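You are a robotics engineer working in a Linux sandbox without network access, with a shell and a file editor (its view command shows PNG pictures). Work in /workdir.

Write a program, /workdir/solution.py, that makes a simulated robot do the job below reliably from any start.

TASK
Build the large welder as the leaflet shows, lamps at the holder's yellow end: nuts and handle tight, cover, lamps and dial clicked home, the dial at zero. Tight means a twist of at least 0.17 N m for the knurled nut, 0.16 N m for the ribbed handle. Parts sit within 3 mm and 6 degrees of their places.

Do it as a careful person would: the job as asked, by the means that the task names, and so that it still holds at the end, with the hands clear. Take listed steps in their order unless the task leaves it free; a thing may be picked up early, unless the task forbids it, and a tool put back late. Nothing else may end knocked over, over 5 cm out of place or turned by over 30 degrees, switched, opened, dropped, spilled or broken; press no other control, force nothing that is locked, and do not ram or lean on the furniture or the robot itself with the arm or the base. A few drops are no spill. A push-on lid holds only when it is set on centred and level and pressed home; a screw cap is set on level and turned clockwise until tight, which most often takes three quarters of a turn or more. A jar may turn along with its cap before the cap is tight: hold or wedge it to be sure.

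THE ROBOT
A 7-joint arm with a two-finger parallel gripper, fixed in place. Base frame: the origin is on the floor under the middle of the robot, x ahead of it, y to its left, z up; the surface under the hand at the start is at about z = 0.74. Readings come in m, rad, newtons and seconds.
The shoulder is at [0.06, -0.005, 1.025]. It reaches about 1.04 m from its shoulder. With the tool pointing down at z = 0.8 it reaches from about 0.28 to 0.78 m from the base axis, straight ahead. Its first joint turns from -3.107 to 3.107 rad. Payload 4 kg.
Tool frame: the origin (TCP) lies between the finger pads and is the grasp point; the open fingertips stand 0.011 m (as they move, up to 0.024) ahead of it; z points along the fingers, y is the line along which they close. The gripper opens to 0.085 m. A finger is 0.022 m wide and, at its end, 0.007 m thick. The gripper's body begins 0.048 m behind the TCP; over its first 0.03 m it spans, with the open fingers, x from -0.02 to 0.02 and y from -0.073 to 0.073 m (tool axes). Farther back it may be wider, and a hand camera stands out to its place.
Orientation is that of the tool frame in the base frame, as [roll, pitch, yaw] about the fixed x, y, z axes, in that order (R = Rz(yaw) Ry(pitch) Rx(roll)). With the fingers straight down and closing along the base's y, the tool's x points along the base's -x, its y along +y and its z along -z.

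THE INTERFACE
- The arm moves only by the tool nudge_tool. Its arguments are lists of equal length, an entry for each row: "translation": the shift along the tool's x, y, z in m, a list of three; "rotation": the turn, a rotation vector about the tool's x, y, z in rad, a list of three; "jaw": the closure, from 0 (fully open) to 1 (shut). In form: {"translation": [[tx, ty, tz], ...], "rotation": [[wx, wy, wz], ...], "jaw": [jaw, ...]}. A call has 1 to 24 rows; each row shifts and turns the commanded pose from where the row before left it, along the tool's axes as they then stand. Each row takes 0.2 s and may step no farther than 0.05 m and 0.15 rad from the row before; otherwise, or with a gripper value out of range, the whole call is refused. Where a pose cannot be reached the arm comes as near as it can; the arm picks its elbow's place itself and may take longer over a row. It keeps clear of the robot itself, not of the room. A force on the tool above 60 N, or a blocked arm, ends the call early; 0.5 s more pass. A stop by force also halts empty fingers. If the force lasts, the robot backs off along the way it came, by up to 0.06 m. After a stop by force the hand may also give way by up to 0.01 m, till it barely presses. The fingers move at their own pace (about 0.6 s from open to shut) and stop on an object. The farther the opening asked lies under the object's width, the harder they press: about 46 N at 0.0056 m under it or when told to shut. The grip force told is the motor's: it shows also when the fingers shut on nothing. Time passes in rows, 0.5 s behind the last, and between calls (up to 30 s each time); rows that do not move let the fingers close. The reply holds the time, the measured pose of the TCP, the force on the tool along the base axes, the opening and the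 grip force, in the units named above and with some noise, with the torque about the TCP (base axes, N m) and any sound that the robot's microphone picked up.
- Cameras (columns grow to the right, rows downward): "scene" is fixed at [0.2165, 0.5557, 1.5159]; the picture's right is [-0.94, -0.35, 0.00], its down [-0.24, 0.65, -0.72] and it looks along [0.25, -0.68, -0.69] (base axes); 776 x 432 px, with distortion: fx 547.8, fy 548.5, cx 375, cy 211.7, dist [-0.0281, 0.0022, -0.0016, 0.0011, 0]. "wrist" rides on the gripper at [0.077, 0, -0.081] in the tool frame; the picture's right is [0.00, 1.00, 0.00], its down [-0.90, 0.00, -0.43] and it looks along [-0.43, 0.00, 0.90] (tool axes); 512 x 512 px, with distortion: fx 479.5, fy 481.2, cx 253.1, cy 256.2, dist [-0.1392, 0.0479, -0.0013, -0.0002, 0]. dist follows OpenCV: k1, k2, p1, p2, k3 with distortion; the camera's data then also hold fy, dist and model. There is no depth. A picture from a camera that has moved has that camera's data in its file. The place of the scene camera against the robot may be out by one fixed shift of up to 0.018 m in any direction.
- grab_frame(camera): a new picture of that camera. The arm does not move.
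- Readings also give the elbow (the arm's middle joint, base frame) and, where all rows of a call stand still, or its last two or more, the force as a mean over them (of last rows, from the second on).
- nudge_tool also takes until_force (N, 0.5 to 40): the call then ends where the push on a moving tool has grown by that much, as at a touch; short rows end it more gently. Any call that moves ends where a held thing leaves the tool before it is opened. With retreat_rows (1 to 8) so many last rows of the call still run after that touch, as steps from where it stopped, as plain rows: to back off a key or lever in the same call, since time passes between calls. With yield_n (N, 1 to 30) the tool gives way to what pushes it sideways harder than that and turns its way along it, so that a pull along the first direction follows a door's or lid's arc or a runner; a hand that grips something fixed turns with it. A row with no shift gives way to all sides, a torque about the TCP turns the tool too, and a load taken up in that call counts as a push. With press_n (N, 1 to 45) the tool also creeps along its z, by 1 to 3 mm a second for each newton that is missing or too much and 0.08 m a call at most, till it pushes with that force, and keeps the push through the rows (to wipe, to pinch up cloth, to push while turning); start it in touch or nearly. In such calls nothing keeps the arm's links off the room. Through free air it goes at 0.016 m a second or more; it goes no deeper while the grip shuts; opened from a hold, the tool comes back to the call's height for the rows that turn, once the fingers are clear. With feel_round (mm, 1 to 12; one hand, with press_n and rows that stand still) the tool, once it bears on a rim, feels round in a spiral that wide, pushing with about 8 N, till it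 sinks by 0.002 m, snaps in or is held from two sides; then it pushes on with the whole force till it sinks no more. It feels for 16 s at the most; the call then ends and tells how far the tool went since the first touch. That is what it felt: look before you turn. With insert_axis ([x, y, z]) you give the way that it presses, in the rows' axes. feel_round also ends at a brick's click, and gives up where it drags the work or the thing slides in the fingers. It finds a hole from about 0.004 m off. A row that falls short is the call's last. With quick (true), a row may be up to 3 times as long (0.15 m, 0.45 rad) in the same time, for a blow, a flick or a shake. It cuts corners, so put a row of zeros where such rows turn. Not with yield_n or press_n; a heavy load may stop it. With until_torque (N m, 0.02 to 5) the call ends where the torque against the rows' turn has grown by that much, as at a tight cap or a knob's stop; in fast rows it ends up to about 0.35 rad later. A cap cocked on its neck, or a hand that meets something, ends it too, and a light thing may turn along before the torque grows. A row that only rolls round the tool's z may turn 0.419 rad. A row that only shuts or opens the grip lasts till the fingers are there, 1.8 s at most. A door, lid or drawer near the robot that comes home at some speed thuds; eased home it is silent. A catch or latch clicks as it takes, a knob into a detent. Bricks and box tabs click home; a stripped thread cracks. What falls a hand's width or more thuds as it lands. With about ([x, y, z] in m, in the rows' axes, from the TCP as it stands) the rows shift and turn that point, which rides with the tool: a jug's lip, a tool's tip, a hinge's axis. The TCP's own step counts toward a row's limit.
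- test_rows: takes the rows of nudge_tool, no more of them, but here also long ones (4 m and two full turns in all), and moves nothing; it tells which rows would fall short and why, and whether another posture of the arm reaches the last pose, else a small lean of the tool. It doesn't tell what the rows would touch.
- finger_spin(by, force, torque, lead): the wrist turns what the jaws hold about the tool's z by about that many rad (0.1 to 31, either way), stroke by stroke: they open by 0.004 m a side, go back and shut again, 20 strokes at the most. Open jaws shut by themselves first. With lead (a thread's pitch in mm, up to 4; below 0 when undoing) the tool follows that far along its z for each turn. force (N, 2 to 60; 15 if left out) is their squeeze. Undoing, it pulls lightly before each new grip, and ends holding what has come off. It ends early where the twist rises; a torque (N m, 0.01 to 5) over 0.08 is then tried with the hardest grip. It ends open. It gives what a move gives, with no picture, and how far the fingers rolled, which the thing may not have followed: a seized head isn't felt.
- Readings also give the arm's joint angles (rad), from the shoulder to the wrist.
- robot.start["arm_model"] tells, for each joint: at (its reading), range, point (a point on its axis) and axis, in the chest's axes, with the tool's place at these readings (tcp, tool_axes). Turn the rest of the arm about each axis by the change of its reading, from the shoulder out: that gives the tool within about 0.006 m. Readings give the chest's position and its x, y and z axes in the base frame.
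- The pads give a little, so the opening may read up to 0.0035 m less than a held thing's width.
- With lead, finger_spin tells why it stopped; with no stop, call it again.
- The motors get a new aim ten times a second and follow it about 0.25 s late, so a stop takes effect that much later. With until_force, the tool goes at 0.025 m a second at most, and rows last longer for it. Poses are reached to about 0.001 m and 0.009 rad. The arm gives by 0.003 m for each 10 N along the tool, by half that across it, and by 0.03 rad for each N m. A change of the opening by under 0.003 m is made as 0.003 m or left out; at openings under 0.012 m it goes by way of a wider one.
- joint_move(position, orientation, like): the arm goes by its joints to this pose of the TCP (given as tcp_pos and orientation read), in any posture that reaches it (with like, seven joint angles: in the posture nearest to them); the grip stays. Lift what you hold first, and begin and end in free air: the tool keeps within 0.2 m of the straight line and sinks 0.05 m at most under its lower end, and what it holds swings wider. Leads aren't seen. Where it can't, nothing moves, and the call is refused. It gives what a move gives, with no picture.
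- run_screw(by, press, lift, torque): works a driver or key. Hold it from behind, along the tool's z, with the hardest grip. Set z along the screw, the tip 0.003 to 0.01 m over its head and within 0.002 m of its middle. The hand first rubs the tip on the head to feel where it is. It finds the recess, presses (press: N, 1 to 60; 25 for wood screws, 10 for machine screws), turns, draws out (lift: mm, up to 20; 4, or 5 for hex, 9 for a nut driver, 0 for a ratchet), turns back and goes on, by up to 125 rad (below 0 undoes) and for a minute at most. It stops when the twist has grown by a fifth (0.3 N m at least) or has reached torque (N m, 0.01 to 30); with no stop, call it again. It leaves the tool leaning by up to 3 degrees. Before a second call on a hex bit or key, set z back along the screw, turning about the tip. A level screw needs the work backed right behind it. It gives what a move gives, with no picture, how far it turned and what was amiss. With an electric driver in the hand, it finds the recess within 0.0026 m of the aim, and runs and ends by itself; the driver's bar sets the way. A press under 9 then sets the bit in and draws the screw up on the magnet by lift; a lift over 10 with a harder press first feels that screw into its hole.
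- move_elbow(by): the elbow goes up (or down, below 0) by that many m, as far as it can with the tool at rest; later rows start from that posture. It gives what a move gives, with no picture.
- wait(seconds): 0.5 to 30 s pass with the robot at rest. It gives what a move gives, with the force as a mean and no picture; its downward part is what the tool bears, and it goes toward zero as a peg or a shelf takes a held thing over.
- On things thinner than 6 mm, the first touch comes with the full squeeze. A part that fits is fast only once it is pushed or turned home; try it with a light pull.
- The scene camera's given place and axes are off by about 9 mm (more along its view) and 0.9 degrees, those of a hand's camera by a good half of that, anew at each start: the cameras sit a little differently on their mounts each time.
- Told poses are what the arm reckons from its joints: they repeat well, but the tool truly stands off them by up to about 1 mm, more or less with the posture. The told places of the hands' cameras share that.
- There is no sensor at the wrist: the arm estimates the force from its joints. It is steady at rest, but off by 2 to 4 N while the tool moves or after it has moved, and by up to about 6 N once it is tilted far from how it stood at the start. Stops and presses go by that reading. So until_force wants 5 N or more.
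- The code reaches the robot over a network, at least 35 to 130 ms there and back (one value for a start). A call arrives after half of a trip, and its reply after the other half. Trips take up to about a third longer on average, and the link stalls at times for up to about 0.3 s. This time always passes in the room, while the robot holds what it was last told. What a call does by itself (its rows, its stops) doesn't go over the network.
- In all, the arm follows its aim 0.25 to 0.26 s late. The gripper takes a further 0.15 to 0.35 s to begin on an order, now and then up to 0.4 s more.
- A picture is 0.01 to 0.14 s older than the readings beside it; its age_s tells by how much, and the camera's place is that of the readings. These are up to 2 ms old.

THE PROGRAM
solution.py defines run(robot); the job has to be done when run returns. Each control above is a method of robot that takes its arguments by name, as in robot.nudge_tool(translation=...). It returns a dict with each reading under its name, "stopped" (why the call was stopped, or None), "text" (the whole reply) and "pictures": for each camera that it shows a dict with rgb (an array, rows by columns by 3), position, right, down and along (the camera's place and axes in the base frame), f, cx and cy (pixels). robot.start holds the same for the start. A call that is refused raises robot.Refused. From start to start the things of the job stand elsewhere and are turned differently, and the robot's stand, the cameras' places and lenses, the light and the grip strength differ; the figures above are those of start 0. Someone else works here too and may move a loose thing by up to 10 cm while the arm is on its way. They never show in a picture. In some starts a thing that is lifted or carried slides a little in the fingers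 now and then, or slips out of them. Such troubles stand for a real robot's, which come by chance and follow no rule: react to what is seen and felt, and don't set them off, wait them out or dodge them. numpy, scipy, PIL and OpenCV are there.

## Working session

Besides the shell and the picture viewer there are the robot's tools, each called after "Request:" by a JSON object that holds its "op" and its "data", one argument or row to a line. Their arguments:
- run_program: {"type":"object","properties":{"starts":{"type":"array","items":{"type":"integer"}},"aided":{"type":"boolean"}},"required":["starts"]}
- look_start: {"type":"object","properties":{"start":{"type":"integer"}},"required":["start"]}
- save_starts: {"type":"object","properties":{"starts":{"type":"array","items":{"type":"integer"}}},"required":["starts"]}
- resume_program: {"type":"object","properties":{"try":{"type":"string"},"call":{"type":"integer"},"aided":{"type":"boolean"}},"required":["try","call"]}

Start 0 reads:
t: 0.0
tcp_pos: [0.4318, -0.1576, 1.0765]
orientation: [-3.142, 0.0, 3.14]
wrist_force: [0.0, 0.0, 0.0]
wrist_torque: [0.0, 0.0, 0.0]
gripper_width: 0.0852
gripper_force: 0.1
joint angles: [-0.035, 0.23, 0.476, 1.518, -0.106, 1.419, -2.625]
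elbow: [0.158, -0.0099, 1.4341]
chest position: [0.0002, -0.0001, 1.0248]
chest axes: [[1.0, -0.0002, 0.0], [0.0002, 1.0, 0.0], [0.0, 0.0, 1.0]]
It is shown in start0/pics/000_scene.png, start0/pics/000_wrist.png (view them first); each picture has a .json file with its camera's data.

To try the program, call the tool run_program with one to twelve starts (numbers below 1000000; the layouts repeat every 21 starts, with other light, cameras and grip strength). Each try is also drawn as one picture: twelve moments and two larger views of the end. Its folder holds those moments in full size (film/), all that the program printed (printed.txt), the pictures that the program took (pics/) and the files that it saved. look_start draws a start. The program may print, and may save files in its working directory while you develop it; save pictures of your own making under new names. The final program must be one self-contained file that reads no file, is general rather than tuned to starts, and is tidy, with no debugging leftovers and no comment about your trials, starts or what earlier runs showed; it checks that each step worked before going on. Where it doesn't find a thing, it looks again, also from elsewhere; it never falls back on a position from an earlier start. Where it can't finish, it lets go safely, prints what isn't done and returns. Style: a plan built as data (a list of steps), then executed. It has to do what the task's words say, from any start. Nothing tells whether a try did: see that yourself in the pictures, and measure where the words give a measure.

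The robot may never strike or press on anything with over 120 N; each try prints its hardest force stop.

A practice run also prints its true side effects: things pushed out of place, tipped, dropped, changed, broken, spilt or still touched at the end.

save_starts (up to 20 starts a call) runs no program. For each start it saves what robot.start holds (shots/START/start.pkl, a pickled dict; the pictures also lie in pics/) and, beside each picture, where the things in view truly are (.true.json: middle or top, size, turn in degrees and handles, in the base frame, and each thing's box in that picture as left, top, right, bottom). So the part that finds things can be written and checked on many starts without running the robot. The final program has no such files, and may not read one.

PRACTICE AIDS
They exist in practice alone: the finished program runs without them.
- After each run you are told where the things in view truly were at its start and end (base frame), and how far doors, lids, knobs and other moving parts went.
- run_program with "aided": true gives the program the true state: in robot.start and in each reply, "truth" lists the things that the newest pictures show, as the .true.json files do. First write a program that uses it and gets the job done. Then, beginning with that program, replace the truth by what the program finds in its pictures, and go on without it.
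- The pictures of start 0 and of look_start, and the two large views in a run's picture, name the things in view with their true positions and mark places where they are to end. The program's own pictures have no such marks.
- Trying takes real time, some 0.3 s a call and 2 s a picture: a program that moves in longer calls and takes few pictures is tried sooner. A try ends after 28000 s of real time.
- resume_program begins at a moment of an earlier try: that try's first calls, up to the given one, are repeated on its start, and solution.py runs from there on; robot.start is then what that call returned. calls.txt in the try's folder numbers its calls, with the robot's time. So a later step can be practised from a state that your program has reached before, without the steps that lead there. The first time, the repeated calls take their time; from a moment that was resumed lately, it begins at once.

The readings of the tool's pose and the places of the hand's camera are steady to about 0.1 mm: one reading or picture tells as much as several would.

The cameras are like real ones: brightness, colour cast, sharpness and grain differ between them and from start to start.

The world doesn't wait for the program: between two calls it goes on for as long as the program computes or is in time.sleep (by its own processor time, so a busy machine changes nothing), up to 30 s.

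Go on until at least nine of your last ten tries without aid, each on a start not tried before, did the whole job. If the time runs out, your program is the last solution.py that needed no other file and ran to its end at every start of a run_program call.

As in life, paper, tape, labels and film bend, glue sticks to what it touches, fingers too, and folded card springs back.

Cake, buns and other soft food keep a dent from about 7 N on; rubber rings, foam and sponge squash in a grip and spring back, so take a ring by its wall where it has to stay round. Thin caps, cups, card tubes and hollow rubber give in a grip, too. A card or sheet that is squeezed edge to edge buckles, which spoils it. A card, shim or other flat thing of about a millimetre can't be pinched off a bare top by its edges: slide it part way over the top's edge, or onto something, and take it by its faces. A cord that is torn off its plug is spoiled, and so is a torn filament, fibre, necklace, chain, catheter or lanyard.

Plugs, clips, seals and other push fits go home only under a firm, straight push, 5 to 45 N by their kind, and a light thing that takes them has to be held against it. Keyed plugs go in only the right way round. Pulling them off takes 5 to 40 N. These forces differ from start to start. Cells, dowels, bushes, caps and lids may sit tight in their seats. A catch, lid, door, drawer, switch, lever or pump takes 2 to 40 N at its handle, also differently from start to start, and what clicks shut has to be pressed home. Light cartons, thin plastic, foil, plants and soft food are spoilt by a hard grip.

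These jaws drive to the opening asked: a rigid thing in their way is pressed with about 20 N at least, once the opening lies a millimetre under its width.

```bash
cd /workdir; ls -laR . | head -50; cat start0/pics/*.json; nproc; free -g; python3 -c "import cv2, scipy, numpy; print(cv2.__version__, scipy.__version__, numpy.__version__)"; pip list 2>/dev/null
```

```text
.:
total 16
drwxr-xr-x  4 agent agent 4096 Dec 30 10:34 .
drwxr-xr-x 22 root  root  4096 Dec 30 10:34 ..
drwxr-xr-x  2 agent agent 4096 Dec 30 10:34 pics
drwxr-xr-x  3 agent agent 4096 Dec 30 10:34 start0

./pics:
total 8
drwxr-xr-x 2 agent agent 4096 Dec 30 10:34 .
drwxr-xr-x 4 agent agent 4096 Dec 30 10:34 ..

./start0:
total 12
drwxr-xr-x 3 agent agent 4096 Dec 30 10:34 .
drwxr-xr-x 4 agent agent 4096 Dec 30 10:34 ..
drwxr-xr-x 2 agent agent 4096 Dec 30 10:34 pics

./start0/pics:
total 896
drwxr-xr-x 2 agent agent   4096 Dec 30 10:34 .
drwxr-xr-x 3 agent agent   4096 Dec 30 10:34 ..
-rw-r--r-- 1 agent agent    278 Jan  1  1970 000_scene.json
-rw-r--r-- 1 agent agent 545743 Jan  1  1970 000_scene.png
-rw-r--r-- 1 agent agent    276 Jan  1  1970 000_wrist.json
-rw-r--r-- 1 agent agent 349415 Jan  1  1970 000_wrist.png
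{"position": [0.2165, 0.5557, 1.5159], "right": [-0.9384, -0.3454, 0.0], "down": [-0.2395, 0.6507, -0.7205], "along": [0.2489, -0.6762, -0.6934], "f": 547.8, "cx": 375.0, "cy": 211.7, "fy": 548.5, "dist": [-0.0281, 0.0022, -0.0016, 0.0011, 0], "model": "radial", "age_s": 0.025}{"position": [0.356, -0.1577, 1.1564], "right": [0.0023, 1.0, -0.0011], "down": [0.9031, -0.0015, 0.4295], "along": [0.4295, -0.002, -0.9031], "f": 479.5, "cx": 253.1, "cy": 256.2, "fy": 481.2, "dist": [-0.1392, 0.0479, -0.0013, -0.0002, 0], "model": "radial", "age_s": 0.022}2
               total        used        free      shared  buff/cache   available
Mem:               3           0           3           0           0           3
Swap:              0           0           0
4.12.0 1.16.1 2.3.5
```

View /workdir/start0/pics/000_scene.png

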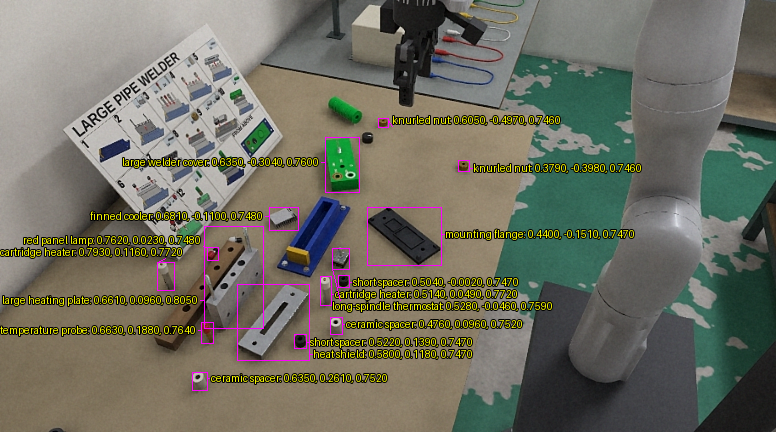

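View /workdir/start0/pics/000_wrist.png

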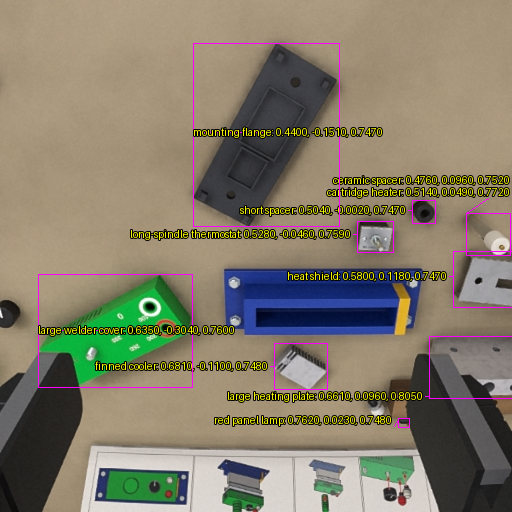

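Request:
{"op": "save_starts", "data": {
  "starts": [0,1,2,3,4,5,6,7,8,9,10,11,12,13,14,15,16,17,18,19]
}}

```text
shots/0: start.pkl, pics/000_scene.true.json, pics/000_wrist.true.json
shots/1: start.pkl, pics/000_scene.true.json, pics/000_wrist.true.json
shots/2: start.pkl, pics/000_scene.true.json, pics/000_wrist.true.json
shots/3: start.pkl, pics/000_scene.true.json, pics/000_wrist.true.json
shots/4: start.pkl, pics/000_scene.true.json, pics/000_wrist.true.json
shots/5: start.pkl, pics/000_scene.true.json, pics/000_wrist.true.json
shots/6: start.pkl, pics/000_scene.true.json, pics/000_wrist.true.json
shots/7: start.pkl, pics/000_scene.true.json, pics/000_wrist.true.json
shots/8: start.pkl, pics/000_scene.true.json, pics/000_wrist.true.json
shots/9: start.pkl, pics/000_scene.true.json, pics/000_wrist.true.json
shots/10: start.pkl, pics/000_scene.true.json, pics/000_wrist.true.json
shots/11: start.pkl, pics/000_scene.true.json, pics/000_wrist.true.json
shots/12: start.pkl, pics/000_scene.true.json, pics/000_wrist.true.json
shots/13: start.pkl, pics/000_scene.true.json, pics/000_wrist.true.json
shots/14: start.pkl, pics/000_scene.true.json, pics/000_wrist.true.json
shots/15: start.pkl, pics/000_scene.true.json, pics/000_wrist.true.json
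shots/16: start.pkl, pics/000_scene.true.json, pics/000_wrist.true.json
shots/17: start.pkl, pics/000_scene.true.json, pics/000_wrist.true.json
shots/18: start.pkl, pics/000_scene.true.json, pics/000_wrist.true.json
shots/19: start.pkl, pics/000_scene.true.json, pics/000_wrist.true.json
```

Request:
{"op": "look_start", "data": {
  "start": 1
}}

```text
t: 0.0
tcp_pos: [0.2216, -0.3803, 1.0053]
orientation: [-3.14, 0.0, 3.142]
wrist_force: [0.0, 0.0, 0.0]
wrist_torque: [0.0, 0.0, 0.0]
gripper_width: 0.0852
gripper_force: 0.0
joint angles: [-1.15, 0.288, 0.03, 1.653, -0.009, 1.199, -1.962]
elbow: [0.1041, -0.111, 1.4281]
chest position: [0.0, -0.0001, 1.0248]
chest axes: [[1.0, -0.0002, 0.0], [0.0002, 1.0, 0.0], [0.0, 0.0, 1.0]]
pictures: runs/002_start1/pics/000_scene.png, runs/002_start1/pics/000_wrist.png
```

```bash
cd /workdir; ls shots/0 shots/0/pics; cat shots/0/pics/000_scene.true.json; echo; cat shots/0/pics/000_wrist.true.json; echo; python3 -c "
import pickle
d=pickle.load(open('shots/0/start.pkl','rb'))
for k,v in d.items():
    if k!='pictures': print(k, v)
for k,v in d['pictures'].items():
    print(k, {a:(b if a!='rgb' else b.shape) for a,b in v.items()})
"
```

```text
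shots/0:
pics
start.pkl

shots/0/pics:
000_scene.json
000_scene.png
000_scene.true.json
000_wrist.json
000_wrist.png
000_wrist.true.json
{"time_s": 0.0, "things": [{"name": "large heating plate", "centre": [0.661, 0.096, 0.805], "size": [0.132, 0.02, 0.13], "yaw": -91.0, "tilt": 0, "foot_top_z": [0.74, 0.869], "box": [204, 226, 263, 328]}, {"name": "cartridge heater", "centre": [0.793, 0.116, 0.772], "size": [0.016, 0.016, 0.064], "yaw": 81.0, "tilt": 0, "foot_top_z": [0.74, 0.804], "box": [157, 262, 174, 290]}, {"name": "cartridge heater", "centre": [0.514, 0.049, 0.772], "size": [0.016, 0.016, 0.064], "yaw": -26.0, "tilt": 0, "foot_top_z": [0.74, 0.804], "box": [320, 276, 331, 305]}, {"name": "temperature probe", "centre": [0.663, 0.188, 0.764], "size": [0.012, 0.012, 0.048], "yaw": 51.0, "tilt": 0, "foot_top_z": [0.74, 0.788], "box": [201, 322, 213, 343]}, {"name": "ceramic spacer", "centre": [0.476, 0.096, 0.752], "size": [0.018, 0.017, 0.024], "yaw": 14.0, "tilt": 0, "foot_top_z": [0.74, 0.764], "box": [330, 317, 342, 334]}, {"name": "short spacer", "centre": [0.522, 0.139, 0.747], "size": [0.018, 0.017, 0.014], "yaw": 10.0, "tilt": 0, "foot_top_z": [0.74, 0.754], "box": [294, 334, 306, 348]}, {"name": "ceramic spacer", "centre": [0.635, 0.261, 0.752], "size": [0.018, 0.017, 0.024], "yaw": 41.0, "tilt": 0, "foot_top_z": [0.74, 0.764], "box": [192, 372, 207, 390]}, {"name": "short spacer", "centre": [0.504, -0.002, 0.747], "size": [0.018, 0.017, 0.014], "yaw": -7.0, "tilt": 0, "foot_top_z": [0.74, 0.754], "box": [338, 275, 349, 287]}, {"name": "heat shield", "centre": [0.58, 0.118, 0.747], "size": [0.14, 0.048, 0.015], "yaw": -97.0, "tilt": 0, "foot_top_z": [0.74, 0.755], "box": [237, 284, 309, 360]}, {"name": "mounting flange", "centre": [0.44, -0.151, 0.747], "size":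 [0.15, 0.058, 0.015], "yaw": 150.0, "tilt": 0, "foot_top_z": [0.74, 0.755], "box": [367, 207, 441, 265]}, {"name": "long-spindle thermostat", "centre": [0.528, -0.046, 0.759], "size": [0.031, 0.023, 0.039], "yaw": 88.0, "tilt": 0, "foot_top_z": [0.74, 0.779], "box": [332, 248, 349, 269]}, {"name": "finned cooler", "centre": [0.681, -0.11, 0.748], "size": [0.048, 0.031, 0.015], "yaw": -125.0, "tilt": 0, "foot_top_z": [0.74, 0.755], "box": [269, 207, 298, 230]}, {"name": "knurled nut", "centre": [0.379, -0.398, 0.746], "size": [0.022, 0.021, 0.013], "yaw": 5.0, "tilt": 0, "foot_top_z": [0.74, 0.753], "box": [458, 160, 469, 171]}, {"name": "knurled nut", "centre": [0.605, -0.497, 0.746], "size": [0.022, 0.021, 0.013], "yaw": -157.0, "tilt": 0, "foot_top_z": [0.74, 0.753], "box": [378, 118, 388, 127]}, {"name": "large welder cover", "centre": [0.635, -0.304, 0.76], "size": [0.15, 0.058, 0.04], "yaw": -60.0, "tilt": 0, "foot_top_z": [0.74, 0.78], "box": [325, 137, 359, 192]}, {"name": "red panel lamp", "centre": [0.762, 0.023, 0.748], "size": [0.016, 0.016, 0.024], "yaw": -90.0, "tilt": 90, "foot_top_z": [0.74, 0.756], "box": [207, 247, 218, 260]}]}
{"time_s": 0.0, "things": [{"name": "large heating plate", "centre": [0.661, 0.096, 0.805], "size": [0.132, 0.02, 0.13], "yaw": -91.0, "tilt": 0, "foot_top_z": [0.74, 0.869], "box": [429, 336, 521, 398]}, {"name": "cartridge heater", "centre": [0.793, 0.116, 0.772], "size": [0.016, 0.016, 0.064], "yaw": 81.0, "tilt": 0, "foot_top_z": [0.74, 0.804]}, {"name": "cartridge heater", "centre": [0.514, 0.049, 0.772], "size": [0.016, 0.016, 0.064], "yaw": -26.0, "tilt": 0, "foot_top_z": [0.74, 0.804], "box": [466, 213, 510, 255]}, {"name": "temperature probe", "centre": [0.663, 0.188, 0.764], "size": [0.012, 0.012, 0.048], "yaw": 51.0, "tilt":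 0, "foot_top_z": [0.74, 0.788]}, {"name": "ceramic spacer", "centre": [0.476, 0.096, 0.752], "size": [0.018, 0.017, 0.024], "yaw": 14.0, "tilt": 0, "foot_top_z": [0.74, 0.764], "box": [516, 175, 521, 191]}, {"name": "short spacer", "centre": [0.522, 0.139, 0.747], "size": [0.018, 0.017, 0.014], "yaw": 10.0, "tilt": 0, "foot_top_z": [0.74, 0.754]}, {"name": "ceramic spacer", "centre": [0.635, 0.261, 0.752], "size": [0.018, 0.017, 0.024], "yaw": 41.0, "tilt": 0, "foot_top_z": [0.74, 0.764]}, {"name": "short spacer", "centre": [0.504, -0.002, 0.747], "size": [0.018, 0.017, 0.014], "yaw": -7.0, "tilt": 0, "foot_top_z": [0.74, 0.754], "box": [412, 200, 435, 223]}, {"name": "heat shield", "centre": [0.58, 0.118, 0.747], "size": [0.14, 0.048, 0.015], "yaw": -97.0, "tilt": 0, "foot_top_z": [0.74, 0.755], "box": [453, 251, 522, 307]}, {"name": "mounting flange", "centre": [0.44, -0.151, 0.747], "size": [0.15, 0.058, 0.015], "yaw": 150.0, "tilt": 0, "foot_top_z": [0.74, 0.755], "box": [193, 43, 339, 226]}, {"name": "long-spindle thermostat", "centre": [0.528, -0.046, 0.759], "size": [0.031, 0.023, 0.039], "yaw": 88.0, "tilt": 0, "foot_top_z": [0.74, 0.779], "box": [357, 221, 393, 252]}, {"name": "finned cooler", "centre": [0.681, -0.11, 0.748], "size": [0.048, 0.031, 0.015], "yaw": -125.0, "tilt": 0, "foot_top_z": [0.74, 0.755], "box": [274, 343, 327, 389]}, {"name": "knurled nut", "centre": [0.379, -0.398, 0.746], "size": [0.022, 0.021, 0.013], "yaw": 5.0, "tilt": 0, "foot_top_z": [0.74, 0.753]}, {"name": "knurled nut", "centre": [0.605, -0.497, 0.746], "size": [0.022, 0.021, 0.013], "yaw": -157.0, "tilt": 0, "foot_top_z": [0.74, 0.753]}, {"name": "large welder cover", "centre": [0.635, -0.304, 0.76], "size": [0.15, 0.058, 0.04], "yaw": -60.0, "tilt": 0, "foot_top_z": [0.74, 0.78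], "box": [38, 274, 192, 387]}, {"name": "red panel lamp", "centre": [0.762, 0.023, 0.748], "size": [0.016, 0.016, 0.024], "yaw": -90.0, "tilt": 90, "foot_top_z": [0.74, 0.756], "box": [398, 418, 409, 427]}]}
stopped None
text t: 0.0
tcp_pos: [0.4318, -0.1576, 1.0765]
orientation: [-3.142, 0.0, 3.14]
wrist_force: [0.0, 0.0, 0.0]
wrist_torque: [0.0, 0.0, 0.0]
gripper_width: 0.0852
gripper_force: 0.1
joint angles: [-0.035, 0.23, 0.476, 1.518, -0.106, 1.419, -2.625]
elbow: [0.158, -0.0099, 1.4341]
chest position: [0.0002, -0.0001, 1.0248]
chest axes: [[1.0, -0.0002, 0.0], [0.0002, 1.0, 0.0], [0.0, 0.0, 1.0]]
t 0.0
tcp_pos [0.4318, -0.1576, 1.0765]
orientation [-3.142, 0.0, 3.14]
wrist_force [0.0, 0.0, 0.0]
wrist_torque [0.0, 0.0, 0.0]
gripper_width 0.0852
gripper_force 0.1
joint angles [-0.035, 0.23, 0.476, 1.518, -0.106, 1.419, -2.625]
elbow [0.158, -0.0099, 1.4341]
chest position [0.0002, -0.0001, 1.0248]
chest axes [[1.0, -0.0002, 0.0], [0.0002, 1.0, 0.0], [0.0, 0.0, 1.0]]
arm_model {'at': [-0.03526, 0.22986, 0.47735, 1.51774, -0.10594, 1.41913, -2.62463], 'range': [[-3.05433, 3.05433], [-2.19911, 2.19911], [-3.05433, 3.05433], [0.03491, 2.53073], [-3.05433, 3.05433], [-2.04204, 2.04204], [-3.05433, 3.05433]], 'point': [[0.06, 0.0, -0.1284], [0.0598, -0.0054, 0.0], [0.1075, -0.0134, 0.2048], [0.1584, -0.0096, 0.409], [0.3405, -0.106, 0.377], [0.4316, -0.1576, 0.3611], [0.4318, -0.1576, 0.1936]], 'axis': [[0.0, 0.0, 1.0], [0.0352, 0.9994, 0.0], [-0.2277, 0.008, -0.9737], [0.4783, 0.872, -0.1047], [-0.8591, 0.4893, 0.1505], [0.4949, 0.869, -0.0002], [-0.0004, 0.0005, 1.0]], 'slides': [False, False, False, False, False, False, False], 'tcp': [0.4318, -0.1576, 0.0516], 'tool_axes': [[-1.0, 0.0007, -0.0004], [0.0007, 1.0, -0.0005], [0.0004, -0.0005, -1.0]]}
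scene {'position': array([0.2165, 0.5557, 1.5159]), 'right': array([-0.9384, -0.3454,  0.    ]), 'down': array([-0.2395,  0.6507, -0.7205]), 'along': array([ 0.2489, -0.6762, -0.6934]), 'f': 547.8, 'cx': 375.0, 'cy': 211.7, 'fy': 548.5, 'dist': array([-0.0281,  0.0022, -0.0016,  0.0011,  0.    ]), 'model': 'radial', 'age_s': 0.025, 'rgb': (432, 776, 3)}
wrist {'position': array([ 0.356 , -0.1577,  1.1564]), 'right': array([ 0.0023,  1.    , -0.0011]), 'down': array([ 0.9031, -0.0015,  0.4295]), 'along': array([ 0.4295, -0.002 , -0.9031]), 'f': 479.5, 'cx': 253.1, 'cy': 256.2, 'fy': 481.2, 'dist': array([-0.1392,  0.0479, -0.0013, -0.0002,  0.    ]), 'model': 'radial', 'age_s': 0.022, 'rgb': (512, 512, 3)}
```

View /workdir/runs/002_start1/pics/000_scene.png

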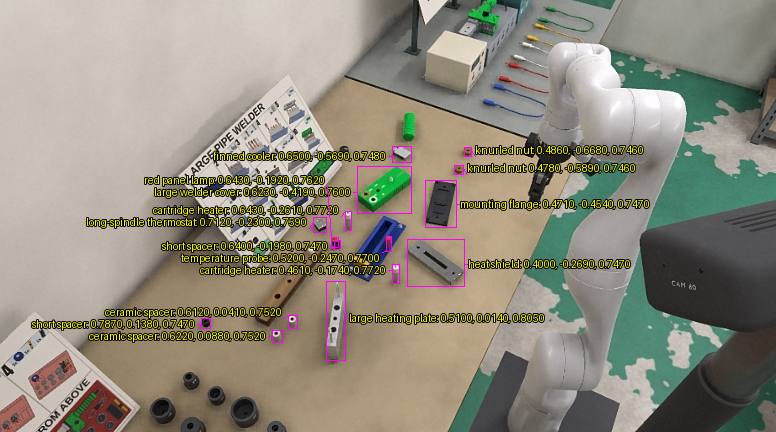

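View /workdir/runs/002_start1/pics/000_wrist.png

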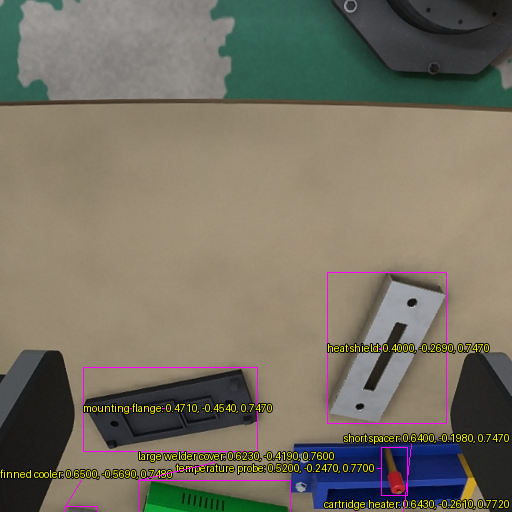

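```bash
cd /workdir; mkdir -p view; python3 -c "
import cv2, numpy as np
im=cv2.imread('shots/0/pics/000_scene.png')
cv2.imwrite('view/a.png', cv2.resize(im[0:432,40:500],None,fx=3,fy=3,interpolation=cv2.INTER_CUBIC))
for k in range(2):
  ims=[cv2.imread(f'shots/{i}/pics/000_scene.png') for i in range(k*10,k*10+10)]
  print([i.shape for i in ims])
  rows=[np.hstack(ims[i:i+2]) for i in range(0,10,2)]
  cv2.imwrite(f'view/m{k}.png', np.vstack(rows))
"
python3 -c "
import json
for i in range(20):
    d=json.load(open(f'/workdir/shots/{i}/pics/000_scene.true.json'))
    print(i, len(d['things']), [(t['name'],t['tilt'],t['foot_top_z']) for t in d['things'] if t['tilt']!=0 or t['foot_top_z'][0]>0.7415])
names=set()
for i in range(20):
    d=json.load(open(f'/workdir/shots/{i}/pics/000_scene.true.json'))
    for t in d['things']: names.add((t['name'],tuple(t['size'])))
for n in sorted(names): print(n)
"
```

```text
[(432, 776, 3), (432, 776, 3), (432, 776, 3), (432, 776, 3), (432, 776, 3), (432, 776, 3), (432, 776, 3), (432, 776, 3), (432, 776, 3), (432, 776, 3)]
[(432, 776, 3), (432, 776, 3), (432, 776, 3), (432, 776, 3), (432, 776, 3), (432, 776, 3), (432, 776, 3), (432, 776, 3), (432, 776, 3), (432, 776, 3)]
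0 16 [('red panel lamp', 90, [0.74, 0.756])]
1 16 [('temperature probe', 0, [0.746, 0.794]), ('red panel lamp', 90, [0.754, 0.77])]
2 16 [('red panel lamp', 0, [0.754, 0.778])]
3 16 [('red panel lamp', 90, [0.74, 0.756])]
4 16 [('cartridge heater', 0, [0.746, 0.81]), ('red panel lamp', 90, [0.74, 0.756])]
5 16 [('temperature probe', 0, [0.746, 0.794]), ('red panel lamp', 90, [0.74, 0.756])]
6 16 [('red panel lamp', 90, [0.74, 0.756])]
7 16 [('red panel lamp', 90, [0.74, 0.756])]
8 16 [('temperature probe', 0, [0.746, 0.794]), ('red panel lamp', 90, [0.74, 0.756])]
9 16 [('red panel lamp', 90, [0.74, 0.756])]
10 16 [('red panel lamp', 90, [0.74, 0.756])]
11 16 [('red panel lamp', 90, [0.74, 0.756])]
12 16 [('red panel lamp', 90, [0.74, 0.756])]
13 16 [('red panel lamp', 90, [0.74, 0.756])]
14 16 [('red panel lamp', 90, [0.74, 0.756])]
15 16 [('red panel lamp', 180, [0.74, 0.764])]
16 16 [('red panel lamp', 90, [0.74, 0.756]), ('white panel lamp', 90, [0.74, 0.756])]
17 16 [('red panel lamp', 0, [0.754, 0.778])]
18 16 [('cartridge heater', 0, [0.746, 0.81]), ('red panel lamp', 90, [0.74, 0.756])]
19 16 [('red panel lamp', 90, [0.74, 0.756])]
('cartridge heater', (0.016, 0.016, 0.064))
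('ceramic spacer', (0.018, 0.017, 0.024))
('finned cooler', (0.048, 0.031, 0.015))
('heat shield', (0.14, 0.048, 0.015))
('knurled nut', (0.022, 0.021, 0.013))
('large heating plate', (0.132, 0.02, 0.13))
('large welder cover', (0.15, 0.058, 0.04))
('long-spindle thermostat', (0.031, 0.023, 0.039))
('mounting flange', (0.15, 0.058, 0.015))
('red panel lamp', (0.016, 0.016, 0.024))
('short spacer', (0.018, 0.017, 0.014))
('temperature probe', (0.012, 0.012, 0.048))
('white panel lamp', (0.016, 0.016, 0.024))
```

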